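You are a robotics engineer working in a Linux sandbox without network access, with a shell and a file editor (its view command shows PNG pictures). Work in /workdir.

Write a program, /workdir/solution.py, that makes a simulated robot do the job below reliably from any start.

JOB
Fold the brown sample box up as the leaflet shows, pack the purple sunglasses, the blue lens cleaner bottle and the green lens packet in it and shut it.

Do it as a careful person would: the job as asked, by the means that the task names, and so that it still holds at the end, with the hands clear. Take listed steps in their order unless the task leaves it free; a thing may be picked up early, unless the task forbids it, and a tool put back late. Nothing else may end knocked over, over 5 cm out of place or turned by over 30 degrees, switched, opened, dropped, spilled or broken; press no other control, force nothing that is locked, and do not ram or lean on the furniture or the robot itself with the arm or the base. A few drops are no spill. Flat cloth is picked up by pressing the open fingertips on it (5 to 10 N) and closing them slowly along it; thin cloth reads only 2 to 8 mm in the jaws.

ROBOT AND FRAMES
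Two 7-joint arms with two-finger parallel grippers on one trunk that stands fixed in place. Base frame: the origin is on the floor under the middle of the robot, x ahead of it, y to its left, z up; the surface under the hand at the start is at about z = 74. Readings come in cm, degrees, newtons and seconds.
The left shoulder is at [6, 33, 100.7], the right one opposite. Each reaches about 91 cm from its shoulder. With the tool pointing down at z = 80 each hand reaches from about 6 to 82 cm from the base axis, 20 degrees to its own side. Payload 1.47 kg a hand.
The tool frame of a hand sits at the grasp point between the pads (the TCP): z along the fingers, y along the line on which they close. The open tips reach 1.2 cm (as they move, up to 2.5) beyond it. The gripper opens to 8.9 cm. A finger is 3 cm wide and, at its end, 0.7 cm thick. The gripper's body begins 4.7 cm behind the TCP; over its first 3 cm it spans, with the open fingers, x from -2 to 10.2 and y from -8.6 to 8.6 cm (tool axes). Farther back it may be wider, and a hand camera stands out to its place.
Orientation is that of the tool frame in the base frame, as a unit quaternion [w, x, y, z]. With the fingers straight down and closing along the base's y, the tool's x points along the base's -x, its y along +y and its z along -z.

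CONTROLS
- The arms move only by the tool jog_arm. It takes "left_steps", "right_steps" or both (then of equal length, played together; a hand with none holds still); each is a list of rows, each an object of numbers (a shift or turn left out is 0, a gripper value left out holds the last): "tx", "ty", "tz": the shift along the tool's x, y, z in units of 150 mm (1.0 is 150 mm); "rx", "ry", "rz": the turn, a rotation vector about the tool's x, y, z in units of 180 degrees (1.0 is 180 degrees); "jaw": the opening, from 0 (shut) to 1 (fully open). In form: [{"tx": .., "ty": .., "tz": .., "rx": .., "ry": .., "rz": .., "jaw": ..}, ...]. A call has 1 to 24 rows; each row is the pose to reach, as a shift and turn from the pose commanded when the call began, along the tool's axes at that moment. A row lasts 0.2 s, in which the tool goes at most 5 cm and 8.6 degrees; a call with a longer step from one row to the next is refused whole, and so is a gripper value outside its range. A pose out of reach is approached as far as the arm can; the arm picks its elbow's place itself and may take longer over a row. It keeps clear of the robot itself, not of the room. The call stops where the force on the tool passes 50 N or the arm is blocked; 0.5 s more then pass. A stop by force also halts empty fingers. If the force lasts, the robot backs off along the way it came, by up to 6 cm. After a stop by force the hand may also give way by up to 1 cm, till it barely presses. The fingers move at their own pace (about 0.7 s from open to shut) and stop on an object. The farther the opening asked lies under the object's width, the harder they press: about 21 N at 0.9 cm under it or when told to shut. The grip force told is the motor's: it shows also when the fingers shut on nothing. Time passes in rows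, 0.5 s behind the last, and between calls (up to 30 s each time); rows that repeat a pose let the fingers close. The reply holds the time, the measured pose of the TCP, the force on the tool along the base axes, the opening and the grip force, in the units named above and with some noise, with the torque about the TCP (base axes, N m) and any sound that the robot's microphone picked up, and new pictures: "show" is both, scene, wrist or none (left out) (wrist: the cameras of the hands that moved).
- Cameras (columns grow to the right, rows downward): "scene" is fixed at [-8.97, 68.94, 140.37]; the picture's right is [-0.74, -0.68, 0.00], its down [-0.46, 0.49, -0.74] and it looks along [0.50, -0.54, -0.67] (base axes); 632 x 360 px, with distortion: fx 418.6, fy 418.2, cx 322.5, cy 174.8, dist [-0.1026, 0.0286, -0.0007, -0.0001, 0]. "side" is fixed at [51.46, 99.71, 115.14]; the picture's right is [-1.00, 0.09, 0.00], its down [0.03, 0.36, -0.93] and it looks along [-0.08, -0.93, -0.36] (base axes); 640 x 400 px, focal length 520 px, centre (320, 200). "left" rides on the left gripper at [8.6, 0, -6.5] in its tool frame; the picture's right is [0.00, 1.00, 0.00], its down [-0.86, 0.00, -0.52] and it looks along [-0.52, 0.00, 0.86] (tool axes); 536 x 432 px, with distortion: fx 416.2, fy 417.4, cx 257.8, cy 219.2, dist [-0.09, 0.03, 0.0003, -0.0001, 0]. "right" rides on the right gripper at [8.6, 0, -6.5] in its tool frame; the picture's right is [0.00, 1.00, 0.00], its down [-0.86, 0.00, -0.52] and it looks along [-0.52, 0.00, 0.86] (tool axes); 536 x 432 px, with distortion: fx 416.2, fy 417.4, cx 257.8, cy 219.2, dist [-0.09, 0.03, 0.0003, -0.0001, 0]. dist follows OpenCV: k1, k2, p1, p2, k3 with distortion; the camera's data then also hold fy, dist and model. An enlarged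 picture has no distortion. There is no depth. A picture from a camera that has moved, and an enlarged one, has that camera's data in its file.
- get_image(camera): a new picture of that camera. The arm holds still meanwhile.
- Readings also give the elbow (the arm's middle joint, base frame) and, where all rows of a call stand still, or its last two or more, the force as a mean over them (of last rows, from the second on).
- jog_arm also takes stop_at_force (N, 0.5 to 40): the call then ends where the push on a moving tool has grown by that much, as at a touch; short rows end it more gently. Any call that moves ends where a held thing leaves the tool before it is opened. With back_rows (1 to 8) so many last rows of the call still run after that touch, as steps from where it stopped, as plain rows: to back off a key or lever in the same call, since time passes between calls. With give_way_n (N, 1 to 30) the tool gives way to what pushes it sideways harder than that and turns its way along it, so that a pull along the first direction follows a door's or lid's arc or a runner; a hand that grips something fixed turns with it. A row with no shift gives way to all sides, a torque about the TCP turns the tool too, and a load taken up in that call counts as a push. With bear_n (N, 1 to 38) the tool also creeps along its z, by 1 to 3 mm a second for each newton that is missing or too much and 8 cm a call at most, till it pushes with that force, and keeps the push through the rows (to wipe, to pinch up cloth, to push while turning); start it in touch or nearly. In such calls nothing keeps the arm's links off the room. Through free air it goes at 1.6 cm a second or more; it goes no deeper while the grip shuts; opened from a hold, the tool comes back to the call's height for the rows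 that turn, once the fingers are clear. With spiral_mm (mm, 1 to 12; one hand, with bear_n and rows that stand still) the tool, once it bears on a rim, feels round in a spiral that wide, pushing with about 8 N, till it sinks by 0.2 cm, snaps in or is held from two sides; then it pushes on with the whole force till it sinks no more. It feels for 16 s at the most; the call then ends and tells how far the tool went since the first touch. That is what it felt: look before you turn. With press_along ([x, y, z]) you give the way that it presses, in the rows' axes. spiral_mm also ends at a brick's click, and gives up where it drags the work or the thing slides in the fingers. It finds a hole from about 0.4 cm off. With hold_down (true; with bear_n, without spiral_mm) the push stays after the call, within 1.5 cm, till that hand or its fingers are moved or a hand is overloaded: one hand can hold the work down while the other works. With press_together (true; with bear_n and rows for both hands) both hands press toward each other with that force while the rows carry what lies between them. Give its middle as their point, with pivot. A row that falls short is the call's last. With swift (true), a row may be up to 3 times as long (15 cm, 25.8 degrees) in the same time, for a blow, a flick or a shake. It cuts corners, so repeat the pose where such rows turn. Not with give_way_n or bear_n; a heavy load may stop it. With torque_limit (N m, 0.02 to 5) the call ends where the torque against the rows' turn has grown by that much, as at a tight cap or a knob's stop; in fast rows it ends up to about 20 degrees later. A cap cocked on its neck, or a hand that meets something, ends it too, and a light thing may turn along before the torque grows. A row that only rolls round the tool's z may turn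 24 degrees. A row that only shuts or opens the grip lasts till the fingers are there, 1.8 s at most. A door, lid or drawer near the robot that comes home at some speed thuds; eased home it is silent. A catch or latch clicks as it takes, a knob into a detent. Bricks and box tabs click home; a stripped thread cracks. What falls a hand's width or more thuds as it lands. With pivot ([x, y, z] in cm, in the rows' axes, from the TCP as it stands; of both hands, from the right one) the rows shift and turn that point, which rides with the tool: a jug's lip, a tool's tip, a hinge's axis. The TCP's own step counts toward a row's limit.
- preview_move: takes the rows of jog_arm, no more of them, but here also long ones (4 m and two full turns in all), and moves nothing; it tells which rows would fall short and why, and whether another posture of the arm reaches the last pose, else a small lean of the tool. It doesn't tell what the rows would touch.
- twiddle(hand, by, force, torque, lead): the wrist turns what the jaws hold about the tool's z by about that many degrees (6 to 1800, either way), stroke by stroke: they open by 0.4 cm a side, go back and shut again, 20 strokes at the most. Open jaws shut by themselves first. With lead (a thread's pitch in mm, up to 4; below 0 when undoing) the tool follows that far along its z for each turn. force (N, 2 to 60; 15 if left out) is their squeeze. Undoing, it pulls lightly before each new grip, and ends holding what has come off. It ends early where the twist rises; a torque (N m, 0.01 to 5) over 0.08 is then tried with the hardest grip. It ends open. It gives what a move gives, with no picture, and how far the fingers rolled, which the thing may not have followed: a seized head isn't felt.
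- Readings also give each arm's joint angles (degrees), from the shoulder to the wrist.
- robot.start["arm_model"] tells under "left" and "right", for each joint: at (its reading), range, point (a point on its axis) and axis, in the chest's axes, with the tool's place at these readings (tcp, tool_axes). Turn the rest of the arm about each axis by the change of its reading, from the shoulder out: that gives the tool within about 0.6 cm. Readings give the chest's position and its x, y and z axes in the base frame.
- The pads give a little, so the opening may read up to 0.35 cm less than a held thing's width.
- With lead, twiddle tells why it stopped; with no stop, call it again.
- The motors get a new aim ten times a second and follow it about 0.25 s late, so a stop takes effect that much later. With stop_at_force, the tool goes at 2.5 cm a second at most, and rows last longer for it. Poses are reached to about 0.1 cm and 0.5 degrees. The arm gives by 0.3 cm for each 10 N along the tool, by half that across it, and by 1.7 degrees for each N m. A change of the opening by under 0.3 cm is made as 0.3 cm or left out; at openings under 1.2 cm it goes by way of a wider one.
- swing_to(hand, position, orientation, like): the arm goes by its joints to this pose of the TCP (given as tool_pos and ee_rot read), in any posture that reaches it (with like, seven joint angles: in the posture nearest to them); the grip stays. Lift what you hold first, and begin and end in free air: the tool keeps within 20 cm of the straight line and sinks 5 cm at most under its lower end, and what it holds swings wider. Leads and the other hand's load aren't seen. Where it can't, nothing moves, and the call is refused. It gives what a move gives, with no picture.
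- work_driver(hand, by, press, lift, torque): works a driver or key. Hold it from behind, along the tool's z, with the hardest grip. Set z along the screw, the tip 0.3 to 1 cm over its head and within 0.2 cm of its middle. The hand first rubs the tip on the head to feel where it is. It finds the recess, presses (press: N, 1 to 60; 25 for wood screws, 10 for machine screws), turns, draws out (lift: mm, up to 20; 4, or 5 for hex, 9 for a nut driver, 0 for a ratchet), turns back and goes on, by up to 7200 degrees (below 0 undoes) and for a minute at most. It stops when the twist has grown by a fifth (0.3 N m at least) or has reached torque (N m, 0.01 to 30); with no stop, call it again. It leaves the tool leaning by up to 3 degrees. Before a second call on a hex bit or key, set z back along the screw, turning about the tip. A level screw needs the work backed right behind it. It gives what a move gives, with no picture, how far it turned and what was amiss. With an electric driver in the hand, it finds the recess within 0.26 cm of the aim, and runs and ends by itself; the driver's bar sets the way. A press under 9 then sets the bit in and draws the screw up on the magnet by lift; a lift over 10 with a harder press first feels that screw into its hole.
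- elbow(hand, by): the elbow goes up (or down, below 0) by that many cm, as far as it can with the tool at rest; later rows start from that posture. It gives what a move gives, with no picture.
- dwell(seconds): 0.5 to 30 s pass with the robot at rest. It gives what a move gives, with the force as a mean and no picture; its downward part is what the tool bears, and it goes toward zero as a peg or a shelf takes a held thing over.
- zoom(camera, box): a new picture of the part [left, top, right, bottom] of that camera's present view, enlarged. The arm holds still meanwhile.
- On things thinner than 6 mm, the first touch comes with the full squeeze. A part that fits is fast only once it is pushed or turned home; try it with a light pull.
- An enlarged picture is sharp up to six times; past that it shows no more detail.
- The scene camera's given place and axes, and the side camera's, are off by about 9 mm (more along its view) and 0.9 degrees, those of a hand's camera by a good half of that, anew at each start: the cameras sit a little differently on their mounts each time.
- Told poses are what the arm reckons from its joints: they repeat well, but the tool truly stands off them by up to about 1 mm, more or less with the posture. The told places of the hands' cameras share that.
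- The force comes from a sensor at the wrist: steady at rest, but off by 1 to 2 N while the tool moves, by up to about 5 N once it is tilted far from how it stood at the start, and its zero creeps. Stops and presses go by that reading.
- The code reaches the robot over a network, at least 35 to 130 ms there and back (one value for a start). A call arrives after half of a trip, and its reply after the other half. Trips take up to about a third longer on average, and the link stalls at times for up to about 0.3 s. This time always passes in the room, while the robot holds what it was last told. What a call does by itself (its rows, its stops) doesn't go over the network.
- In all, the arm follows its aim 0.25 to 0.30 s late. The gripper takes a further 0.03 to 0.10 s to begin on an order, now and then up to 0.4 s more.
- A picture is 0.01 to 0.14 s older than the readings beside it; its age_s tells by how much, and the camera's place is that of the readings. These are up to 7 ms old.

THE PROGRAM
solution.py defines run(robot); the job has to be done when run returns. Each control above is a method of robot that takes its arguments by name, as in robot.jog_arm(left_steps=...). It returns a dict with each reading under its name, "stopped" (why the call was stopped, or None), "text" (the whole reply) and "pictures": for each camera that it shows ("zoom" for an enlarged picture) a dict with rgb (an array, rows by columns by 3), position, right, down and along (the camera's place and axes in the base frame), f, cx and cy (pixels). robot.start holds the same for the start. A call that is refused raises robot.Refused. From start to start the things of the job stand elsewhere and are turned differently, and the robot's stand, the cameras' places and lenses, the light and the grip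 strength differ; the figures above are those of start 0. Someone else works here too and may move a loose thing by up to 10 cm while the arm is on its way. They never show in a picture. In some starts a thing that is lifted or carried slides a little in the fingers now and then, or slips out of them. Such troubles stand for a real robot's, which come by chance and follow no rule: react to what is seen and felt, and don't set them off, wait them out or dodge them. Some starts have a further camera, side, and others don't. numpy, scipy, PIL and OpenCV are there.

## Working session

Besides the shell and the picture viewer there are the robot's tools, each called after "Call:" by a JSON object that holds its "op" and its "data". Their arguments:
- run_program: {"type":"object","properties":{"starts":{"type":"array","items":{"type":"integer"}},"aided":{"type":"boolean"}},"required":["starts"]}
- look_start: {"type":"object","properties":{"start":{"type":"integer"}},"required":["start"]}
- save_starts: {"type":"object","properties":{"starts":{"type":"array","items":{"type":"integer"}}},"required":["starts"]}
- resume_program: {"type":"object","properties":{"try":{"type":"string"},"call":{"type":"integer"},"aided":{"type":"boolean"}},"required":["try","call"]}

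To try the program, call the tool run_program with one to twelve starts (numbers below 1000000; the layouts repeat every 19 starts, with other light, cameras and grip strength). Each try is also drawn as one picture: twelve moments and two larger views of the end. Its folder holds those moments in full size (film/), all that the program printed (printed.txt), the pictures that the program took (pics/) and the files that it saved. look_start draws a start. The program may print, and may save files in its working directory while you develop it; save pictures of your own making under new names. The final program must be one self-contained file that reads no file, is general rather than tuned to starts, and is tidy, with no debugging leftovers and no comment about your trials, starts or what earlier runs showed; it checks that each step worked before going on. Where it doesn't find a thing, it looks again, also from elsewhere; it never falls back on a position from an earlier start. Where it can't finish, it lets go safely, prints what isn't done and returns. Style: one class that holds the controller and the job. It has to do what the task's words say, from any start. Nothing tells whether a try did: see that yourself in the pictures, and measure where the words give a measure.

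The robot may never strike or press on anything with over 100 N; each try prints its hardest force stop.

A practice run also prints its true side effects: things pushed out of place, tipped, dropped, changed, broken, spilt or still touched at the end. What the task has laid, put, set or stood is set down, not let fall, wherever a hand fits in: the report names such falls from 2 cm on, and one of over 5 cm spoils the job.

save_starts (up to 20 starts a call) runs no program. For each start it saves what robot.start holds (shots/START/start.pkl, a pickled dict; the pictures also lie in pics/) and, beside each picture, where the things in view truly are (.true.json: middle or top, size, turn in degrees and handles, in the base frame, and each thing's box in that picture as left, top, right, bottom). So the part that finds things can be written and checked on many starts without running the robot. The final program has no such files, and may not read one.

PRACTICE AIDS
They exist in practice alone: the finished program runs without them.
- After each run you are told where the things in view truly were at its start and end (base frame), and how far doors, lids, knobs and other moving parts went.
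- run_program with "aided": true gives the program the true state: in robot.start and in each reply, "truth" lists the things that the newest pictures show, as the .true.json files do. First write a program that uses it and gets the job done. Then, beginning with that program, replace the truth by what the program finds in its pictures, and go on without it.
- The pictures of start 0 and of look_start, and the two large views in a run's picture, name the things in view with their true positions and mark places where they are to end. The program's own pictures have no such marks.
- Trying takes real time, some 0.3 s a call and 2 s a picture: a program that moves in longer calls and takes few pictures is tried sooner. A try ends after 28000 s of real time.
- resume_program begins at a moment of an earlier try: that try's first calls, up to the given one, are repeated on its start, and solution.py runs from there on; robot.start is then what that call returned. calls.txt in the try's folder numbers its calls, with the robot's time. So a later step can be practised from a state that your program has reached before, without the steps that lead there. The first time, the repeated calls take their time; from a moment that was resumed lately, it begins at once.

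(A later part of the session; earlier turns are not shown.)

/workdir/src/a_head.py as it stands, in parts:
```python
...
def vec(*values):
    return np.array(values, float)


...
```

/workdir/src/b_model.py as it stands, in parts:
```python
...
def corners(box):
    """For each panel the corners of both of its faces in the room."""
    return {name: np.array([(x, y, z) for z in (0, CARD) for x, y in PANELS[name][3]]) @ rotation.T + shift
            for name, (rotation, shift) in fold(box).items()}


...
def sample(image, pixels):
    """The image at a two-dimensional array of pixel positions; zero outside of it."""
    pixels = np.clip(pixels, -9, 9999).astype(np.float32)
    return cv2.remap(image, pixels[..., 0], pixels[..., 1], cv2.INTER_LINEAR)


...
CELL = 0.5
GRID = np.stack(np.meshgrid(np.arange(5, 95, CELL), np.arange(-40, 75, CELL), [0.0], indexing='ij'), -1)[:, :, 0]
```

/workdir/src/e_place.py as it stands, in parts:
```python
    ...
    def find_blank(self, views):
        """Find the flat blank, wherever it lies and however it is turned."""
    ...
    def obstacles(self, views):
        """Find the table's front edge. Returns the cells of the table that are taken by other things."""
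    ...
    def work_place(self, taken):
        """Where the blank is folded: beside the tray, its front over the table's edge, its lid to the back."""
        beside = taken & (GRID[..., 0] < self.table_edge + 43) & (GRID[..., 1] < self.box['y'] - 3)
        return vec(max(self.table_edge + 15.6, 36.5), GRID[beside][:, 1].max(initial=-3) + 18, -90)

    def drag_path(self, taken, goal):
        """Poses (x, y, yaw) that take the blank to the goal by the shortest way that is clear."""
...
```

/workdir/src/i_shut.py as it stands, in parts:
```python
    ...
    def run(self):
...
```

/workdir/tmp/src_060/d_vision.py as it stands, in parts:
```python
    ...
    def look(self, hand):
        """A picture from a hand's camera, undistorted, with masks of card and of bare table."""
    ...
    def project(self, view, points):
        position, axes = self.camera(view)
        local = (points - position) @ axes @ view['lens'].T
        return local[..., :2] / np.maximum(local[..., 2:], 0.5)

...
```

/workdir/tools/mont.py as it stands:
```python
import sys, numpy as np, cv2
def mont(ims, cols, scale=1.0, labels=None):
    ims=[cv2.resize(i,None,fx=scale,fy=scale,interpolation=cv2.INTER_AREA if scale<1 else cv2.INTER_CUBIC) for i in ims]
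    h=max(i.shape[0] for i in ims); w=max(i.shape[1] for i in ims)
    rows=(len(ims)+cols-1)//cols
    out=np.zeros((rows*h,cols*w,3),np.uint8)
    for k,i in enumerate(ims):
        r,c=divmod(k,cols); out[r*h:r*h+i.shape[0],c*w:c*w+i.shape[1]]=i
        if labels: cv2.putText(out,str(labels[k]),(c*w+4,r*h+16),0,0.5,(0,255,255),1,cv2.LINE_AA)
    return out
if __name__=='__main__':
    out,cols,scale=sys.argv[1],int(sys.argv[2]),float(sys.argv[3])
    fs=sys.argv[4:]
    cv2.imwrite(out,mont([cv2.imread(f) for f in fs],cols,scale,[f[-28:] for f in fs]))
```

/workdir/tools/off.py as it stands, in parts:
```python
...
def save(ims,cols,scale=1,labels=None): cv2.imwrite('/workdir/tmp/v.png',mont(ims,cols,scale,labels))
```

View /workdir/runs/070_start114/film.png

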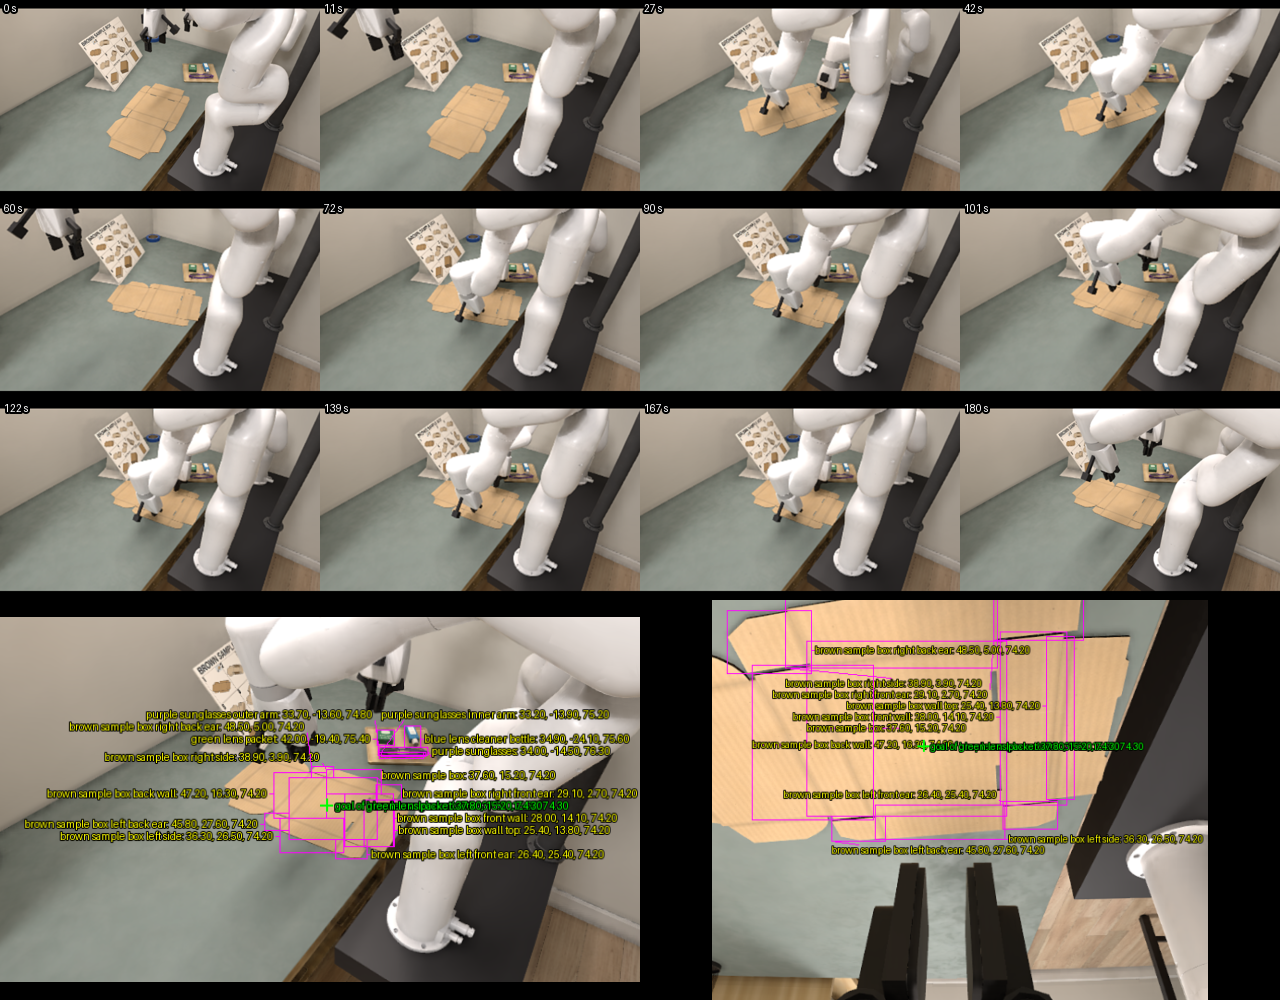

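```bash
cd /workdir && cd runs/070_start114/pics && python3 ../../../tools/mont.py ../../../tmp/v.png 4 0.6 041_left.png 042_right.png 059_left.png 060_right.png 077_left.png 078_right.png 094_left.png 095_right.png 111_left.png 112_right.png 114_left.png 115_right.png; cd /workdir; cat tools/b.sh; cat tools/off.py | head -60; cat src/dbg.py; ls src
```

```text
#!/bin/bash
cd /workdir; cat src/[a-k]_*.py src/dbg.py src/$1.py > solution.py; python3 -m py_compile solution.py
"""offline helpers"""
import pickle,glob,sys,time
sys.path.insert(0,'/workdir/tools'); from mont import mont
exec(''.join(open(f).read() for f in sorted(glob.glob('/workdir/src/[a-k]_*.py'))))
np.set_printoptions(precision=2,suppress=True,linewidth=170)
def runs(g): return sorted(glob.glob('/workdir/runs/'+g),key=lambda s:(s.split('/')[-1][:3],int(s.split('start')[-1])))
class Off(BoxJob):
    def __init__(s,run):
        s.o=pickle.load(open(run+'/out.pkl','rb')); s.n=int(run.split('start')[-1])
        class R: start=pickle.load(open(f'/workdir/shots/{s.n%19}/start.pkl','rb'))
        super().__init__(R)
    def view(s,i):
        p=s.o['pics'][i]; s.call=lambda *a,**k:{'pictures':{p['camera']:p}}; v=s.look(p['camera']); v['truth']=p['truth']; return v
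    def overlay(s,v,search=3,k=2):
        im=cv2.resize(np.clip(v['rgb'],0,255).astype(np.uint8)[:,:,::-1],None,fx=k,fy=k,interpolation=cv2.INTER_CUBIC)
        P=lambda q:tuple(int(round((c+0.5)*k-0.5)) for c in q)
        for q in s.outline(v)[2]: cv2.circle(im,P(q),1,(0,0,255),-1)
        m=s.match_edges(v,search)
        if m:
            for q in m['targets']: cv2.circle(im,P(q),1,(255,0,0),-1)
        return im
def save(ims,cols,scale=1,labels=None): cv2.imwrite('/workdir/tmp/v.png',mont(ims,cols,scale,labels))

import pickle, os, sys, time, traceback
np.set_printoptions(precision=2,suppress=True,linewidth=170)
class Dev(BoxJob):
    def __init__(s,robot):
        s.out={'log':[],'pics':[]}; s.T={}; s.keep(robot.start)
        if 'left_width' not in robot.start:
            robot.start={**robot.start,**robot.dwell(seconds=0.5)}
        super().__init__(robot)
    def say(s,*a):
        with open('log.txt','a') as f: print(*a,file=f)
    def keep(s,r):
        s.out['log'].append({k:v for k,v in r.items() if k not in ('pictures','arm_model')})
        for t in r.get('truth') or []: s.T[t['name'].replace('brown sample box ','')]=dict(t,clock=r.get('clock'))
    def call(s,control,**a):
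        r=super().call(control,**a); s.keep(r); s.out['log'][-1]['control']=control
        for k,p in (r.get('pictures') or {}).items(): s.out['pics'].append(dict(p,camera=k,truth=dict(s.T),n=len(s.out['log'])-1,tag=getattr(s,'tag',''),box=dict(s.box)))
        x=s.extra()
        if x and not ('stop_at_force' in a and 'changed by as much' in x) and 'bear_n' not in a and control=='jog_arm' or (control=='swing_to' and r['stopped']): s.say('   !!',len(s.out['log'])-1,x[:160])
        return r
    def extra(s):
        return ' | '.join(l for l in s.state['text'].split('\n') if l and not l.startswith(('clock','left_','right_','chest')) and 'joints allow' not in l and 'stops so far' not in l)
    def err(s):
        b=s.T.get('brown sample box')
        if not b: return ''
        yaw=b['yaw']; l,r=s.T.get('left side'),s.T.get('right side')
        return f"e({s.box['x']-b['centre'][0]:.2f},{s.box['y']-b['centre'][1]:.2f},{wrap(s.box['yaw']-yaw):.1f})"+(f" tilt{b['tilt']}" if b['tilt'] else '')
    def Fb(s,h): return (s.frame()[1].T@s.force(h)).round(0).astype(int)
    def note(s,*w):
        o=' '.join((f"{short(x)}={s.T[NAMES[x]]['now']:.0f}" if NAMES[x] in s.T else x+'=?') if isinstance(x,str) and x in NAMES else str(np.round(x,2 if np.ndim(x)==0 else 1) if not isinstance(x,str) else x) for x in w)
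        s.say(f"{len(s.out['log'])-1} t{s.state['clock']:.0f} {o} L{s.Fb('left')} R{s.Fb('right')} {s.err()}")
    def fit(s,views,spread,*a,**k):
        q=super().fit(views,spread,*a,**k)
        s.say(f"  fit#{len(s.out['pics'])-1} {q:.2f} {s.err()}",' '.join(f"{short(k)}={s.box[k]:.0f}/{s.T[NAMES[k]]['now'] if NAMES[k] in s.T else -99:.0f}" for k in spread if k in NAMES)); return q
    def seen(s,k,f):
        t=s.T.get(TN[k])
        if f is None or not t: return s.say('  seen',k,None if f is None else 'no truth')
        e=(f[0]+f[1]*GOODS[k].cap/2-t['centre'])@np.array([f[1],np.cross(Z,f[1])]).T; a=np.degrees(np.arctan2(f[1][1],f[1][0]))-t['yaw']-(0 if k=='sunglasses' else 90)
        o,A=s.frame(); b=s.T['brown sample box']; tb=(vec(*t['centre'])-b['centre'])@turn(Z,b['yaw'])
        s.say(f"  seen#{len(s.out['pics'])-1} {k} err({e[0]:.2f},{e[1]:.2f},{wrap(a,180):.0f}) score {s.score[0]:.2f} {s.score[1]:.2f} true in box {tb.round(1)} yaw {wrap(t['yaw']-b['yaw'],180):.0f} tilt {t['tilt']}")
    def checkpoint(s,name):
        s.out.setdefault('cp',{})[name]=(len(s.out['log'])-1+s.out.get('base',0),pickle.dumps({k:v for k,v in vars(s).items() if k not in('robot','out','state')})); s.say('CHECKPOINT',name,s.out['cp'][name][0])
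    def restore(s,run,name):
        import glob
        n,b=pickle.load(open(glob.glob(f'/workdir/runs/{run}/out.pkl')[0],'rb'))['cp'][name]; T=s.T; vars(s).update(pickle.loads(b)); s.T.update(T); s.out['base']=n
TN={'sunglasses':'purple sunglasses','bottle':'blue lens cleaner bottle','packet':'green lens packet'}
NAMES={'front':'front wall','rim':'wall top','inner':'inner wall','back':'back wall','lid':'lid','flap':'lid flap',**{f'{h} wing':f'{h} lid wing' for h in HANDS},**{k:k for k in PANELS if 'side' in k or 'ear' in k}}
def short(k): return ''.join(w[0] for w in k.split()) if ' ' in k else k
def run(robot):
    d=Dev(robot)
    try: main(d)
    except Exception as e: d.say(traceback.format_exc()[-600:]); print(repr(e))
    finally: pickle.dump(d.out,open('out.pkl','wb'))
a_head.py
b_model.py
c_motion.py
d_vision.py
dbg.py
e_place.py
f_tray.py
g_lid.py
h_pack.py
i_shut.py
k_note.py
t1.py
t2.py
t3.py
t4.py
```

View /workdir/tmp/v.png

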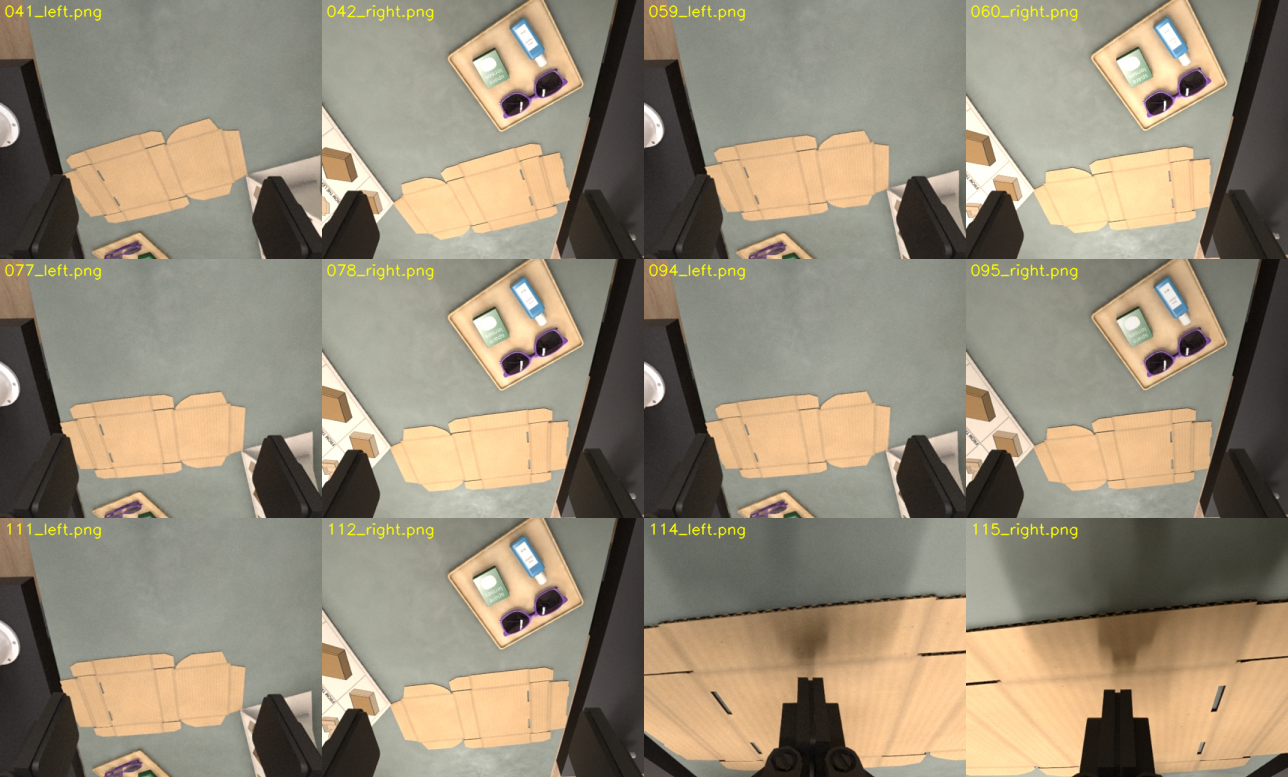

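```bash
cd /workdir && cat runs/070_start114/pics/059_left.json; cat src/d_vision.py; cat src/a_head.py
```

```text
{"position": [44.99, 60.71, 122.43], "right": [1.0, 0.0016, 0.0009], "down": [0.0008, -0.8559, 0.5173], "along": [0.0016, -0.5173, -0.8559], "f": 416.2, "cx": 257.8, "cy": 219.2, "fy": 417.4, "dist": [-0.09, 0.03, 0.0003, -0.0001, 0], "model": "radial", "age_s": 0.044}    # ---------------------------------------------------------------- eyes

    def look(self, hand):
        """A picture from a hand's camera, undistorted, with masks of card and of bare table."""
        picture = self.call('get_image', camera=hand)['pictures'][hand]
        lens = np.array([[picture['f'], 0, picture['cx']], [0, picture.get('fy', picture['f']), picture['cy']], [0, 0, 1]])
        rgb = picture['rgb'].astype(np.float32)
        if picture.get('dist') is not None:
            rgb = cv2.undistort(rgb, lens, vec(*picture['dist']))
        tints = tint(rgb)
        lit = cv2.blur(rgb.max(2), (3, 3)) > 62
        if hand not in self.table_tint:
            self.table_tint[hand] = self.commonest_tint(tints[lit])
        tints -= self.table_tint[hand]
        brown = tints @ CARD_TINT / (CARD_TINT @ CARD_TINT)
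        other = np.abs(tints @ unit(vec(-CARD_TINT[1], CARD_TINT[0])))
        card = lit & (brown > 0.5) & (brown < 2) & (other < 0.15)
        table = lit & (np.abs(brown - 0.1) < 0.35) & (other < 0.035)
        if table.any():
            table &= rgb[..., 1] < min(245, 1.4 * np.median(rgb[table, 1]))
        return dict(hand=hand, lens=lens, rgb=rgb, tints=tints, position=vec(*picture['position']),
                    axes=np.array([picture['right'], picture['down'], picture['along']]).T,
                    lit=lit.astype(np.float32), card=card.astype(np.float32), table=table.astype(np.float32))

    @staticmethod
    def commonest_tint(tints):
        """The table's tint: the commonest one in the less brown half of a wide view."""
        tints = tints[tints[:, 0] <= np.median(tints[:, 0]) + 0.05]
        counts, first, second = np.histogram2d(*tints.T, bins=120, range=[(-0.6, 0.6)] * 2)
        i, j = np.unravel_index(cv2.GaussianBlur(counts, (0, 0), 1.2).argmax(), counts.shape)
        return vec(first[i], second[j]) + 0.005

    def camera(self, view):
        """The place and axes of a view's camera, corrected for how it sits on its mount."""
        mount = self.mount[view['hand']]
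        return (view['position'] + view['axes'] @ mount[:3],
                view['axes'] @ Rotation.from_rotvec(mount[3:], degrees=True).as_matrix())

    def project(self, view, points):
        position, axes = self.camera(view)
        local = (points - position) @ axes @ view['lens'].T
        return local[..., :2] / np.maximum(local[..., 2:], 0.5)

    def silhouette(self, view, box, scale=1):
        panels = list(corners(box).values())
        pixels = (self.project(view, np.concatenate(panels)) + 0.5) / scale - 0.5
        shape = tuple(size // scale for size in view['card'].shape)
        return draw(shape, np.split(pixels, np.cumsum([len(panel) for panel in panels])[:-1]))

    def overlap(self, views, box):
        """How much card, less bare table, the views show where the box is supposed to be."""
        total = 0
        for view in views:
            if 'coarse' not in view:
                rows, columns = view['card'].shape
                view['coarse'] = cv2.resize(view['card'] - view['table'], (columns // 4, rows // 4),
                                            interpolation=cv2.INTER_AREA)
            total += float((self.silhouette(view, box, 4) * view['coarse']).sum())
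        return total

    def align(self, views, box, strides):
        """Climb to the best overlap by changing the given values, in ever smaller strides."""
        best = self.overlap(views, box)
        for part in (1, 0.5, 0.25):
            for _ in range(12):
                before = best
                for key, stride in strides.items():
                    for change in (stride * part, -stride * part):
                        trial = {**box, key: box[key] + change}
                        score = self.overlap(views, trial)
                        if score > best + 3:
                            box, best = trial, score
                            break
                if best == before:
                    break
        return box, best

    def outline(self, view):
        """Points of the card that should stand out against the table, with their outward normals."""
        mask = self.silhouette(view, self.box).astype(np.float32)
        names, points, pixels, normals = [], [], [], []
        for name, (rotation, shift) in fold(self.box).items():
            flat, directions = EDGES[name]
            faces = np.array([flat, flat + CARD * Z])
            seen = self.project(view, faces @ rotation.T + shift)
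            run = self.project(view, (flat + 0.1 * directions) @ rotation.T + shift) - seen[0]
            across = run[:, ::-1] * (1, -1) / (np.linalg.norm(run, axis=1, keepdims=True) + 1e-9)
            for normal in (across, -across):
                outer = (seen * normal).sum(2).argmax(0), np.arange(len(flat))
                probe = sample(mask, seen[outer][:, None] + normal[:, None] * vec(-5, -2, 2, 4, 7)[:, None])
                keep = (probe[:, :2].min(1) > 0.5) & (probe[:, 2:].max(1) < 0.5)
                keep &= ((seen[outer] > 8) & (seen[outer] < vec(*mask.shape[::-1]) - 8)).all(1)
                names += [name] * int(keep.sum())
                points.append(faces[outer][keep])
                pixels.append(seen[outer][keep])
                normals.append(normal[keep])
        return np.array(names), np.concatenate(points), np.concatenate(pixels), np.concatenate(normals)

    def match_edges(self, view, search):
        """Look across the expected outline for the step from card to table, this many pixels each way."""
        names, points, pixels, normals = self.outline(view)
        if not len(names):
            return None
        offsets = np.arange(-search - 6, search + 7)
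        lines = pixels[:, None] + normals[:, None] * offsets[:, None]
        card, table, rgb = (sample(view[key], lines) for key in ('card', 'table', 'rgb'))
        middles, rows = np.arange(6, len(offsets) - 6), np.arange(len(names))[:, None]
        inside = card[:, middles[:, None] - np.arange(1, 6)].mean(2)
        outside = table[:, middles[:, None] + np.arange(1, 6)].mean(2)
        quality = np.minimum(inside, outside)
        best = (inside + outside - 0.3 * np.abs(offsets[middles]) / search).argmax(1)
        window = rgb[rows, middles[best][:, None] + np.arange(-5, 6)]
        chroma = window[..., 0] - window[..., 2] * (window[:, -2:, 0].sum(1) / (window[:, -2:, 2].sum(1) + 1))[:, None]
        covered = np.clip(chroma / np.maximum(chroma[:, :3].mean(1, keepdims=True), 1), 0, 1)
        shift = offsets[middles][best] + covered[:, 3:9].sum(1) - 2.5
        found = quality[rows[:, 0], best] > 0.65
        wrong = ~found & ((table[:, 6 + search - 3] > 0.5) | (card[:, 6 + search + 4] > 0.5) & (table.max(1) > 0.5))
        return dict(view=view, names=names[found], points=points[found], normals=normals[found],
                    targets=(pixels + normals * shift[:, None])[found], wrong=names[wrong])

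    def misses(self, matches):
        """How many pixels each matched edge point is from where the model has it."""
        placed = fold(self.box)
        errors = []
        for match in matches:
            points = np.zeros_like(match['points'])
            for name in set(match['names']):
                chosen = match['names'] == name
                points[chosen] = match['points'][chosen] @ placed[name][0].T + placed[name][1]
            errors.append(((self.project(match['view'], points) - match['targets']) * match['normals']).sum(1))
        return np.concatenate(errors)

    def fit(self, views, spread, searches=(14, 6, 3), calibrate=False):
        """Fit the values named in spread, which tells how far off each may be, to the card's edges.

        With calibrate, the cameras' mounts are fitted too. Returns the share of edges that agree.
        """
        hands = sorted({view['hand'] for view in views}) if calibrate else []
        prior = vec(*[self.box[key] for key in spread], *[0] * 6 * len(hands))
        sigma = vec(*spread.values(), *[0.5, 0.5, 0.5, 0.6, 0.6, 0.6] * len(hands))
        values = np.concatenate([prior[:len(spread)], *[self.mount[hand] for hand in hands]])

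        def errors(trial):
            self.box.update(zip(spread, trial.tolist()))
            self.mount.update(zip(hands, trial[len(spread):].reshape(-1, 6)))
            return self.misses(matches)

        for search in searches:
            matches = [match for match in (self.match_edges(view, search) for view in views) if match]
            if sum(len(match['names']) for match in matches) < 12:
                return 0.0
            for _ in range(3):
                now = errors(values)
                slopes = np.array([(errors(values + nudge) - now) * 100 for nudge in np.diag(sigma / 100)]).T
                slopes[np.abs(slopes) < 0.6] = 0
                weights = 0.5 / (1 + (now / (0.4 * search)) ** 2)
                values = values - sigma * np.linalg.solve(slopes.T @ (slopes * weights[:, None]) + np.eye(len(values)),
                                                          slopes.T @ (now * weights) + (values - prior) / sigma)
            now = errors(values)
        return float((np.abs(now) < 2.5).sum() / (len(now) + sum(len(match['wrong']) for match in matches)))

    def top_view(self, views, key):
        """Where on the table's plane any of the views has this mask set."""
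        return np.max([sample(view[key], self.project(view, GRID + Z * self.box['z'])) for view in views], 0) > 0.5

    def covered(self, views):
        """The share of card among the card and bare table that the views show where the box should be."""
        masks = [self.silhouette(view, self.box) > 0 for view in views]
        card, table = (sum(float(view[key][mask].sum()) for view, mask in zip(views, masks)) for key in ('card', 'table'))
        return card / (card + table + 1)

    def track(self, views, fresh=()):
        """Find the box near where it was, and the panels named as fresh at whatever angle they stand."""
        before = self.box
        loose = [name for name in PANELS if name in fresh or before[name] and name not in self.locked]
        for stride in (0.5, 4):
            box, _ = self.align(views, before, dict(x=stride, y=stride, yaw=2 * stride))
            for name in fresh:
                box = max(({**box, name: angle} for angle in range(0, 131, 10)),
                          key=lambda trial: self.overlap(views, trial) - 0.1 * abs(trial[name] - before[name]))
            self.box = dict(self.align(views, box, dict(x=0.5, y=0.5, yaw=1, **dict.fromkeys(loose, 8)))[0])
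            if self.fit(views, dict(x=1, y=1, yaw=2, **dict.fromkeys(loose, 8))) > 0.75:
                return True
        self.box = before
        return False

    def inspect(self, *fresh):
        """Look at the box from above with both hands, and from farther off if it is not where it was."""
        middle = 10 if self.locked and self.box['lid'] < 45 else 3
        for point in (vec(13, middle, 24.5), vec(22, middle, 38), vec(17, middle - 7, 34)):
            for hand in sorted(HANDS, key=lambda hand: -SIDE_OF[hand] * (self.box['y'] - self.aim[hand][0][1])):
                sx = SIDE_OF[hand]
                self.travel(hand, self.pose(point * (sx, 1, 1), down(sx * X), opening=FULL_OPEN))
            self.settle(*HANDS)
            if self.track([self.look(hand) for hand in HANDS], fresh):
                return
        raise RuntimeError('the box was lost from sight')

    def stands(self, hand):
        """Whether one hand's camera shows the box where it is thought to be; that place is corrected a little."""
        before = dict(self.box)
        if self.fit([self.look(hand)], dict(x=0.3, y=0.3, yaw=0.6), (8, 4)) > 0.7:
            return True
        self.box = before
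        return False

    def confirm(self, hand):
        if not self.stands(hand):
            raise RuntimeError('the box has moved')

    def achieve(self, goals, action, *arguments):
        """Repeat an action until the cameras show each panel in goals folded past its angle."""
        for _ in range(5):
            self.attempt(action, *arguments)
            self.inspect(*[name for name in goals if name not in self.locked])
            short = [name for name, angle in goals.items() if self.box[name] < angle]
            if not short:
                return
        raise RuntimeError(f'the {short[0]} does not stay folded')

"""Fold the sample box, pack the sunglasses, the bottle and the packet, and shut the lid.

Lengths are in cm and angles in degrees. The box frame has its origin on the table under the
middle of the box's floor, X toward the right side wall, Y toward the lid and Z up.
A pose is (position, rotation, jaw opening); None keeps the value last commanded.
"""
import re
from collections import namedtuple
from contextlib import suppress

import cv2
import numpy as np
from scipy.spatial.transform import Rotation

X, Y, Z = np.eye(3)
HANDS = ('left', 'right')
SIDE_OF = {'left': -1, 'right': 1}
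OTHER = {'left': 'right', 'right': 'left'}
FULL_OPEN = 8.88
TABLE_HEIGHT = 74.0
FINGER = np.array([(x * sx, y, -depth) for sx in (-1, 1) for x, y, first in ((1.5, 0, 0), (1.5, 0.6, 0), (0.75, 1.28, 0.9))
                   for depth in np.arange(first, 4.3, 0.3)])


def vec(*values):
    return np.array(values, float)


def sin(angle):
    return np.sin(np.radians(angle))


def cos(angle):
    return np.cos(np.radians(angle))


def unit(v):
    return v / np.linalg.norm(v)


def wrap(angle, period=360):
    return (angle + period / 2) % period - period / 2


def azimuth(direction):
    return float(np.degrees(np.arctan2(direction[1], direction[0])))


def easy_way(direction):
    """1 or -1: which of a direction's two ways the right hand's camera turns to with ease."""
    return np.copysign(1, direction @ vec(cos(35), -sin(35), 0))


def turn(axis, angle):
    return Rotation.from_rotvec(unit(axis) * np.radians(angle)).as_matrix()


def tool(along, camera):
    """Tool axes with the fingers pointing along one direction and the camera toward another."""
    z = unit(along)
    x = unit(camera - z * (camera @ z))
    return np.stack([x, np.cross(z, x), z], 1)


def down(camera, toward=None, lean=0):
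    """Tool axes for fingers that point down, with the hand leaning toward a direction."""
    upright = tool(-Z, camera)
    return turn(np.cross(Z, toward), lean) @ upright if lean else upright


def reach(opening):
    """How far the fingertips stand beyond the TCP."""
    return float(np.interp(opening, [0, 0.81, 1.79, 3.61, 5.29, 7.08, FULL_OPEN],
                           [2.48, 2.54, 2.56, 2.48, 2.27, 1.89, 1.22]))


def tip(rotation, direction, opening=0):
    """The corner or edge of the fingertips, in tool axes, that stands out most in a direction."""
    x, y, _ = np.sign(np.round(direction @ rotation, 1))
    return vec(1.5 * x, (opening / 2 + 0.6) * y, reach(opening))


def girth(rotation, direction):
    """How far the shut fingers stand out from their axis in a direction."""
    x, y, _ = np.abs(direction @ rotation)
    return max(1.5 * x + 0.6 * y, 0.75 * x + 1.28 * y)
```

```bash
cd /workdir && cat src/b_model.py; cat src/c_motion.py
```

```text
def mirrored(*points):
    return list(points) + [(-x, y) for x, y in points[::-1]]


def blank():
    """The flat blank: {panel: (parent, a point of its crease, direction away from it, outline)}."""
    panels = {
        'floor': (None, (0, 0), (0, 1), mirrored((9.12, -7.4), (9.12, 7.4))),
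        'front': ('floor', (0, -7.4), (0, -1), mirrored((9.2, -7.4), (9.2, -11.93))),
        'rim': ('front', (0, -11.93), (0, -1), mirrored((8.8, -11.93), (8.8, -12.63))),
        'inner': ('rim', (0, -12.63), (0, -1), mirrored((8.83, -12.63), (8.58, -17.1))),
        'back': ('floor', (0, 7.4), (0, 1), mirrored((9.2, 7.4), (9.2, 11.92))),
        'lid': ('back', (0, 11.92), (0, 1), mirrored((8.7, 11.92), (8.7, 25.69))),
        'flap': ('lid', (0, 25.69), (0, 1), mirrored((8.2, 25.69), (7.05, 29.35)))}
    side = [(9.12, -7.1), (13.65, -7.1), (13.65, 7.1), (9.12, 7.1)]
    wing = [(8.7, 12.4), (10.0, 12.9), (11.3, 14.5), (12.36, 16.55), (12.36, 23.7), (8.7, 25.0)]
    for hand, sx in SIDE_OF.items():
        panels[f'{hand} side'] = ('floor', (9.12 * sx, 0), (sx, 0), [(x * sx, y) for x, y in side])
        panels[f'{hand} wing'] = ('lid', (8.7 * sx, 0), (sx, 0), [(x * sx, y) for x, y in wing])
        for end, sy, length in (('front', -1, 13.0), ('back', 1, 12.27)):
            ear = [(9.42, 7.1), (13.45, 7.1), (13.45, length - 1.9), (12.42, length), (9.42, length)]
            panels[f'{hand} {end} ear'] = (f'{hand} side', (0, 7.1 * sy), (0, sy), [(x * sx, y * sy) for x, y in ear])
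    return panels


PANELS = blank()
CARD = 0.3
CARD_TINT = vec(0.45, 0.23)
FRONT_HOLD = vec(-3.5, 4.5, 0), unit(vec(-1, 1, 0)), 30
LOCKED = dict.fromkeys(('front', 'rim', 'inner', 'left side', 'right side', 'left front ear', 'right front ear'), 89.5)

# hues, strength: the tint of its body. length, width, heights: that body's outline and between which heights it holds.
# cap: how far a white cap stands out. grips: where along its length it may be held.
# place, way: where the body's middle goes in the box, and how its length runs there.
Good = namedtuple('Good', 'hues strength length width heights cap grips place way')
GOODS = {
    'sunglasses': Good((65, 140), 0.25, 14.0, 4.1, (1.9, 2.6), 0, (3.6, -3.6), vec(0, -2.7, 0), X),
    'bottle': Good((190, 222), 0.25, 7.1, 3.2, (0.7, 2.4), 2.3, (2.0, 2.9, 0.6, -0.8, -1.9), vec(-3.85, 4.4, 0), X),
    'packet': Good((232, 290), 0.09, 6.2, 4.8, (0.5, 2.2), 0, (-1.6,), vec(4.75, 3.05, 0), Y)}


def along_outline(outline, spacing=0.5):
    """Points along a panel's edges, clear of its corners, and the edges' directions there."""
    points, directions = [], []
    for start, end in zip(outline, outline[1:] + outline[:1]):
        start, edge = vec(*start, 0), vec(*end, 0) - vec(*start, 0)
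        length = np.linalg.norm(edge)
        for distance in np.arange(0.4, length - 0.35, spacing):
            points.append(start + edge * distance / length)
            directions.append(edge / length)
    return np.array(points), np.array(directions)


EDGES = {name: along_outline(panel[3]) for name, panel in PANELS.items()}


def fold(box):
    """For each panel the rotation and shift that take it from the flat blank into the room."""
    placed = {}
    for name, (parent, point, outward, _) in PANELS.items():
        if parent is None:
            placed[name] = turn(Z, box['yaw']), vec(box['x'], box['y'], box['z'])
        else:
            rotation, shift = placed[parent]
            crease, bend = vec(*point, CARD / 2), turn(np.cross(vec(*outward, 0), Z), box[name])
            placed[name] = rotation @ bend, shift + rotation @ (crease - bend @ crease)
    return placed


def corners(box):
    """For each panel the corners of both of its faces in the room."""
    return {name: np.array([(x, y, z) for z in (0, CARD) for x, y in PANELS[name][3]]) @ rotation.T + shift
            for name, (rotation, shift) in fold(box).items()}


def on_lid(back, lid=0, distance=0):
    """A point this far along the lid's middle, in the box frame, the lid's direction and its inner normal."""
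    along = vec(0, cos(back + lid), sin(back + lid))
    return vec(0, 7.4 + 4.52 * cos(back), 0.15 + 4.52 * sin(back)) + distance * along, along, np.cross(X, along)


def rectangle(length, width):
    return np.array([(x * length / 2, y * width / 2, 0) for x in (-1, 1) for y in (-1, 1)])


def draw(shape, polygons):
    """A mask of the convex hulls of these sets of pixel positions."""
    mask = np.zeros(shape, np.uint8)
    for polygon in polygons:
        hull = cv2.convexHull(np.round(np.clip(polygon, -4000, 4000) * 16).astype(np.int32))
        cv2.fillConvexPoly(mask, hull, 1, shift=4)
    return mask


def main_hull(mask):
    """The convex hull of the largest blob in a mask, small gaps bridged."""
    mask = cv2.medianBlur(mask.astype(np.uint8), 3)
    labels = cv2.connectedComponents(cv2.dilate(mask, np.ones((9, 9), np.uint8)))[1] * mask
    if not labels.any():
        return mask
    return draw(mask.shape, [np.argwhere(labels == np.bincount(labels[labels > 0]).argmax())[:, ::-1]])


def sample(image, pixels):
    """The image at a two-dimensional array of pixel positions; zero outside of it."""
    pixels = np.clip(pixels, -9, 9999).astype(np.float32)
    return cv2.remap(image, pixels[..., 0], pixels[..., 1], cv2.INTER_LINEAR)


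def tint(rgb):
    """Red over blue and red over green, as logarithms, which shade and exposure leave alone."""
    red, green, blue = np.moveaxis(np.log(cv2.GaussianBlur(rgb, (0, 0), 1.0) + 2), -1, 0)
    return np.stack([red - blue, red - green], -1)


def coloured(view, good):
    """A mask of the pixels that have the colour of one of the goods."""
    first, second = np.moveaxis(view['tints'], -1, 0)
    hue = np.degrees(np.arctan2(second, first)) % 360
    vivid = np.hypot(first, second) > np.where(view['lit'], good.strength, 0.35)
    return ((hue > good.hues[0]) & (hue < good.hues[1]) & vivid & (view['rgb'].max(2) > 20)).astype(np.float32)


LOOKOUTS = (45, -22), (54, -14), (42, -4), (50, -25)
CELL = 0.5
GRID = np.stack(np.meshgrid(np.arange(5, 95, CELL), np.arange(-40, 75, CELL), [0.0], indexing='ij'), -1)[:, :, 0]


class BoxJob:
    """The controller of both arms and the job itself."""

    def __init__(self, robot):
        self.robot = robot
        self.state = dict(robot.start)
        self.arms = robot.start.get('arm_model')
        self.aim = {hand: self.measured(hand) for hand in HANDS}
        self.box = dict(x=0.0, y=0.0, z=TABLE_HEIGHT, yaw=-90.0, **dict.fromkeys(PANELS, 0.0))
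        self.mount = {hand: np.zeros(6) for hand in HANDS}
        self.table_tint = {}
        self.table_edge = self.room_ahead = self.work = None
        self.locked = set()
        self.homes = {}
        self.clicks = 0
        self.carrying = False

    # ---------------------------------------------------------------- arms

    def call(self, control, **arguments):
        try:
            reply = getattr(self.robot, control)(**arguments)
        except self.robot.Refused as refusal:
            raise RuntimeError(f'{control} was refused: {refusal}') from None
        self.state.update(reply)
        for line in reply['text'].splitlines():
            if line.startswith('heard'):
                self.clicks += line.count('click')
        return reply

    def measured(self, hand):
        w, x, y, z = self.state[hand + '_ee_rot']
        return vec(*self.state[hand + '_tool_pos']), Rotation.from_quat([x, y, z, w]).as_matrix()

    def opening(self, hand):
        return self.state[hand + '_width']

    def grip(self):
        return self.state['right_grasp_force']

    def force(self, hand):
        return vec(*self.state[hand + '_contact_force'])

    def settle(self, *hands):
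        """Count later moves from where the hands truly are."""
        for hand in hands:
            self.aim[hand] = self.measured(hand)

    def wait(self, seconds):
        self.call('dwell', seconds=seconds)

    def kinematics(self, hand, joints):
        """The tool's place and axes, and the Jacobian per degree, at these joint angles."""
        arm = self.arms[hand]
        rotation, shift = np.eye(3), np.zeros(3)
        points, axes = [], []
        for point, axis, at, angle in zip(arm['point'], arm['axis'], arm['at'], joints):
            points.append(rotation @ point + shift)
            axes.append(rotation @ axis)
            joint = turn(vec(*axis), angle - at)
            shift = shift + rotation @ (point - joint @ point)
            rotation = rotation @ joint
        tcp = rotation @ arm['tcp'] + shift
        jacobian = np.radians(np.vstack([np.cross(axes, tcp - points).T, 20 * np.transpose(axes)]))
        return tcp + self.state['chest position'], rotation @ np.transpose(arm['tool_axes']), jacobian

    def span(self, hand, position, rotation):
        """The line from the shoulder to the wrist when the tool has this pose."""
        return position - 25 * rotation[:, 2] - self.arms[hand]['point'][0] - self.state['chest position']

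    def posture(self, hand, position, rotation):
        """Joint angles for a pose with the elbow straight above the line from shoulder to wrist."""
        arm = self.arms[hand]
        low, high = np.transpose(arm['range'])
        heading = azimuth(self.span(hand, position, rotation)) * arm['axis'][0][2]
        found = []
        for roll in (-120, 0, 120):
            joints = vec(heading, 10, 0, 120, 0, 50, roll)
            for _ in range(60):
                tcp, axes, jacobian = self.kinematics(hand, joints)
                error = np.r_[position - tcp, 20 * Rotation.from_matrix(rotation @ axes.T).as_rotvec()]
                if np.abs(error).max() < 0.01:
                    break
                jacobian[:, 2] = 0
                change = jacobian.T @ np.linalg.solve(jacobian @ jacobian.T + 1e-3 * np.eye(6), error)
                joints = np.clip(joints + change * min(1, 15 / np.abs(change).max()), low, high)
            found.append((100 * np.abs(error).max() + abs(joints[4]) + 0.1 * abs(joints[6]), joints.tolist()))
        return min(found)[1]

    def swing(self, hand, pose):
        """Go through free air by the joints, into a well-behaved posture; over and down if that is refused."""
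        position, rotation, opening = pose
        x, y, z, w = Rotation.from_matrix(rotation).as_quat().tolist()
        try:
            reply = self.call('swing_to', hand=hand, position=position.tolist(), orientation=[w, x, y, z],
                              like=self.posture(hand, position, rotation))
        except RuntimeError:
            self.note('swing refused')
            self.go(hand, (vec(*position[:2], max(position[2], self.aim[hand][0][2])), rotation, None), pose)
            return
        self.settle(hand)
        if reply['stopped']:
            raise RuntimeError(reply['stopped'])
        if opening is not None and abs(opening - self.opening(hand)) > 0.3:
            self.move({hand: [(None, None, opening)]})

    def rows(self, paths, step):
        """Cut the hands' paths, which are played together, into steps that fit in a row."""
        rows = {hand: [] for hand in paths}
        last = dict(self.aim)
        for index in range(max(map(len, paths.values()))):
            legs, count = {}, 1
            for hand, path in paths.items():
                position, rotation, opening = path[min(index, len(path) - 1)]
                shift = np.zeros(3) if position is None else position - last[hand][0]
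                twist = np.zeros(3) if rotation is None else Rotation.from_matrix(last[hand][1].T @ rotation).as_rotvec()
                legs[hand] = shift, twist, opening
                count = max(count, np.linalg.norm(shift) / step, np.degrees(np.linalg.norm(twist)) / 7.5)
            count = int(np.ceil(count - 1e-6))
            for hand, (shift, twist, opening) in legs.items():
                position, rotation = last[hand]
                for part in np.arange(1, count + 1) / count:
                    last[hand] = position + shift * part, rotation @ Rotation.from_rotvec(twist * part).as_matrix()
                    rows[hand].append((*last[hand], opening))
        return rows

    def steps(self, hand, rows):
        """Rows in the form that jog_arm takes."""
        origin, axes = self.aim[hand]
        steps = []
        for position, rotation, opening in rows:
            values = np.r_[axes.T @ (position - origin) / 15, Rotation.from_matrix(axes.T @ rotation).as_rotvec() / np.pi]
            steps.append(dict(zip(('tx', 'ty', 'tz', 'rx', 'ry', 'rz'), values.tolist())))
            if opening is not None:
                steps[-1]['jaw'] = float(np.clip(opening / FULL_OPEN, 0, 1))
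        return steps

    def move(self, paths, step=4.0, **options):
        """Play {hand: poses}. Returns whether a touch that was asked for ended it; any other stop is trouble.

        Card that springs off a finger stops the robot like a dropped thing; unless carrying, it goes on.
        """
        rows, restarts = self.rows(paths, step), 0
        while any(rows.values()):
            batch = {hand: rows[hand][:24] for hand in rows}
            reply = self.call('jog_arm', **options, **{hand + '_steps': self.steps(hand, batch[hand]) for hand in rows})
            stopped, short = reply['stopped'] or '', re.search(r'out of reach.*?row (\d+)', reply['text'])
            if not (stopped or short or 'bear_n' in options):
                self.aim.update({hand: batch[hand][-1][:2] for hand in rows})
                rows = {hand: rows[hand][24:] for hand in rows}
                continue
            self.settle(*rows)
            sprung, done, restarts = re.search(r'row (\d+).*held thing', stopped), 24, restarts + 1
            if sprung and not self.carrying and restarts < 6:
                done = int(sprung.group(1)) - 1
            elif stopped and 'stop_at_force' in options and not sprung:
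                return True
            elif stopped:
                raise RuntimeError(stopped)
            elif short:
                done = int(short.group(1))
                if restarts > 6 or any(np.linalg.norm(self.aim[hand][0] - batch[hand][done - 1][0]) > 3 for hand in rows):
                    raise RuntimeError('a place was out of reach')
            lead = self.rows({hand: rows[hand][done:done + 1] for hand in rows}, step)
            rows = {hand: lead[hand] + rows[hand][done + 1:] for hand in rows}
        return False

    def go(self, hand, *poses, **options):
        return self.move({hand: poses}, **options)

    def ease(self, hand, *poses):
        """Move slowly through a space that is only thought to be free."""
        if self.go(hand, *poses, stop_at_force=10):
            raise RuntimeError(f'the {hand} hand met something on its way')

    def travel(self, hand, pose):
        """Go to a pose, or as near as is in easy reach: straight if no joint has far to turn, else by the joints."""
        position, rotation, opening = pose
        span = self.span(hand, position, rotation)
        position = position - unit(span) * max(np.linalg.norm(span) - 68, 0)
        if np.abs(vec(*self.posture(hand, position, rotation)) - self.state[hand + '_joint angles']).max() > 110:
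            self.swing(hand, (position, rotation, opening))
        else:
            self.go(hand, (position, rotation, opening))

    def frame(self):
        """The origin and axes of the box frame."""
        return vec(self.box['x'], self.box['y'], self.box['z']), turn(Z, self.box['yaw'])

    def pose(self, point, rotation, offset=None, opening=0):
        """The pose that brings a point of the tool, by default the tips' middle, to a point of the box frame."""
        origin, axes = self.frame()
        offset = reach(opening) * Z if offset is None else offset
        return origin + axes @ (point - rotation @ offset), axes @ rotation, opening

    def stand_off(self, hand, farther=0):
        """Take a hand out of the other's way, to where it sees the box."""
        self.travel(hand, self.pose(vec((25 + farther) * SIDE_OF[hand], 2, 26), down(SIDE_OF[hand] * X), opening=FULL_OPEN))

    def touch(self, hand, pose, force=2.5):
        """Move gently toward a pose until something is felt. Returns how far short of it the hand stopped."""
        self.settle(hand)
        self.go(hand, pose, step=0.3, stop_at_force=force)
        return float(np.linalg.norm(self.measured(hand)[0] - pose[0]))

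    def felt(self, hand, zero):
        """The force on a hand in the box frame, less an earlier reading."""
        return self.frame()[1].T @ (self.force(hand) - zero)

    def bear(self, hand, force, shift=0):
        """Press straight down with this force and keep pressing until the hand is moved again."""
        position, rotation = self.aim[hand]
        self.go(hand, *[(position + shift, None, None)] * 4,
                bear_n=force, hold_down=True, press_along=(-rotation[2]).tolist())

    def lift(self, *hands, by=9):
        self.move({hand: [(self.measured(hand)[0] + Z * height, None, None) for height in (0.3, by)] for hand in hands})
        self.settle(*hands)

    def withdraw(self):
        """Set down what is carried, let go of everything and take both hands up."""
        self.settle(*HANDS)
        if self.carrying and self.grip() > 3:
            with suppress(RuntimeError):
                self.touch('right', (vec(*self.aim['right'][0][:2], self.box['z'] + 2), None, None))
        self.carrying = False
        for hand in ('right', 'left'):
            position, rotation = self.aim[hand]
            back = position - 7 * rotation[:, 2]
            if position[2] < self.box['z'] + 22:
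                with suppress(RuntimeError):
                    self.go(hand, (None, None, min(self.opening(hand) + 1.2, FULL_OPEN)))
                    self.go(hand, (back, None, None), (vec(*back[:2], self.box['z'] + 24), None, None), step=1.5)

    def attempt(self, action, *arguments):
        """Try an action, and withdraw if it meets trouble. Returns whether it ran to its end."""
        try:
            action(*arguments)
        except (RuntimeError, ValueError) as trouble:
            print(f'{action.__name__} is broken off: {trouble}')
            self.note(f'TROUBLE {action.__name__} {trouble}')
            self.withdraw()
            return False
        return True
```

```bash
cd /workdir && cat > tools/offu.py <<'EOF'
"""offline helpers for unaided runs (pictures from pics/)"""
exec(open('/workdir/tools/off.py').read())
import json,os
class OffU(BoxJob):
    def __init__(s,run):
        s.run_=run; s.n=int(run.split('start')[-1])
        class R: start=pickle.load(open(f'/workdir/shots/{s.n%19}/start.pkl','rb'))
        super().__init__(R)
        s.files=[f for f in sorted(glob.glob(run+'/pics/*.png')) if not os.path.basename(f).startswith('000')]
    def view(s,f):
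        if isinstance(f,int): f=s.files[f]
        p=json.load(open(f[:-3]+'json')); p['rgb']=cv2.imread(f)[:,:,::-1].copy(); h='left' if 'left' in os.path.basename(f) else 'right'
        s.call=lambda *a,**k:{'pictures':{h:p}}; return s.look(h)
    def topimg(s,views,k=4):
        ims=[]
        for v in views:
            ims.append(np.clip(sample(v['rgb'],s.project(v,GRID+Z*74)),0,255).astype(np.uint8)[:,:,::-1])
        return ims
EOF
cat > tmp/a.py <<'EOF'
exec(open('tools/offu.py').read())
o=OffU('/workdir/runs/070_start114'); ims=[]
for i in range(0,28,4):
    v=[o.view(i),o.view(i+1)]
    ok=o.find_blank(v); t=o.obstacles(v); g=o.work_place(t)
    m=vec(o.box['x'],o.box['y'],o.box['yaw'])-g
    p=o.drag_path(t,g)
    print(i,ok,'edge',o.table_edge,'goal',g,'miss',m,'via',p[12])
    if i in (0,12,24):
        im=o.topimg(v)[1].copy(); im[t]=(im[t]*0.5+vec(0,0,128)).astype(np.uint8)
        im=cv2.resize(im,None,fx=3,fy=3,interpolation=cv2.INTER_NEAREST)
        for b,c in ((o.box,(0,255,0)),({**o.box,'x':g[0],'y':g[1],'yaw':g[2]},(255,0,0))):
            for pan in corners(b).values():
                q=((pan[:len(pan)//2,1::-1]-GRID[0,0,1::-1])/CELL*3+1).astype(np.int32); cv2.polylines(im,[q],True,c,1)
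        ims.append(im[::-1,::-1])
save(ims,2)
EOF
python3 tmp/a.py; python3 - <<'EOF'
import json,glob
for s in range(19):
    t=json.load(open(glob.glob(f'/workdir/shots/{s}/pics/*scene.true.json')[0]))
    t=t if isinstance(t,list) else t.get('things',t)
    print(s,[(x['name'],x.get('centre'),x.get('size'),x.get('yaw')) for x in t if 'leaflet' in x['name'] or 'stand' in x['name']])
EOF
```

```text
0 True edge 20.25 goal [ 36.5  15.  -90. ] miss [  4.23   4.5  100.88] via [ 38.62  17.25 -39.56]
4 True edge 20.25 goal [ 36.5  15.  -90. ] miss [ 3.63  1.84 59.03] via [ 40.13  16.84 -30.97]
8 True edge 19.75 goal [ 36.5  15.  -90. ] miss [ 1.81 -0.17 19.55] via [ 37.41  14.92 -80.23]
12 True edge 20.25 goal [ 36.5  15.  -90. ] miss [ 1.86 -0.23 10.55] via [ 38.36  14.77 -79.45]
16 True edge 19.75 goal [ 36.5  15.  -90. ] miss [1.54 0.03 8.41] via [ 37.27  15.01 -85.8 ]
20 True edge 19.75 goal [ 36.5  15.  -90. ] miss [1.58 0.14 8.2 ] via [ 38.08  15.14 -81.8 ]
24 True edge 19.75 goal [ 36.5  15.  -90. ] miss [ 1.46 -0.01  7.58] via [ 37.23  15.   -86.21]
0 []
1 []
2 []
3 []
4 []
5 []
6 []
7 []
8 []
9 []
10 []
11 []
12 [('box leaflet', [85.2, 19.2, 87.3], [42.0, 19.3, 26.5], -89.0)]
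13 []
14 []
15 []
16 []
17 []
18 []
```

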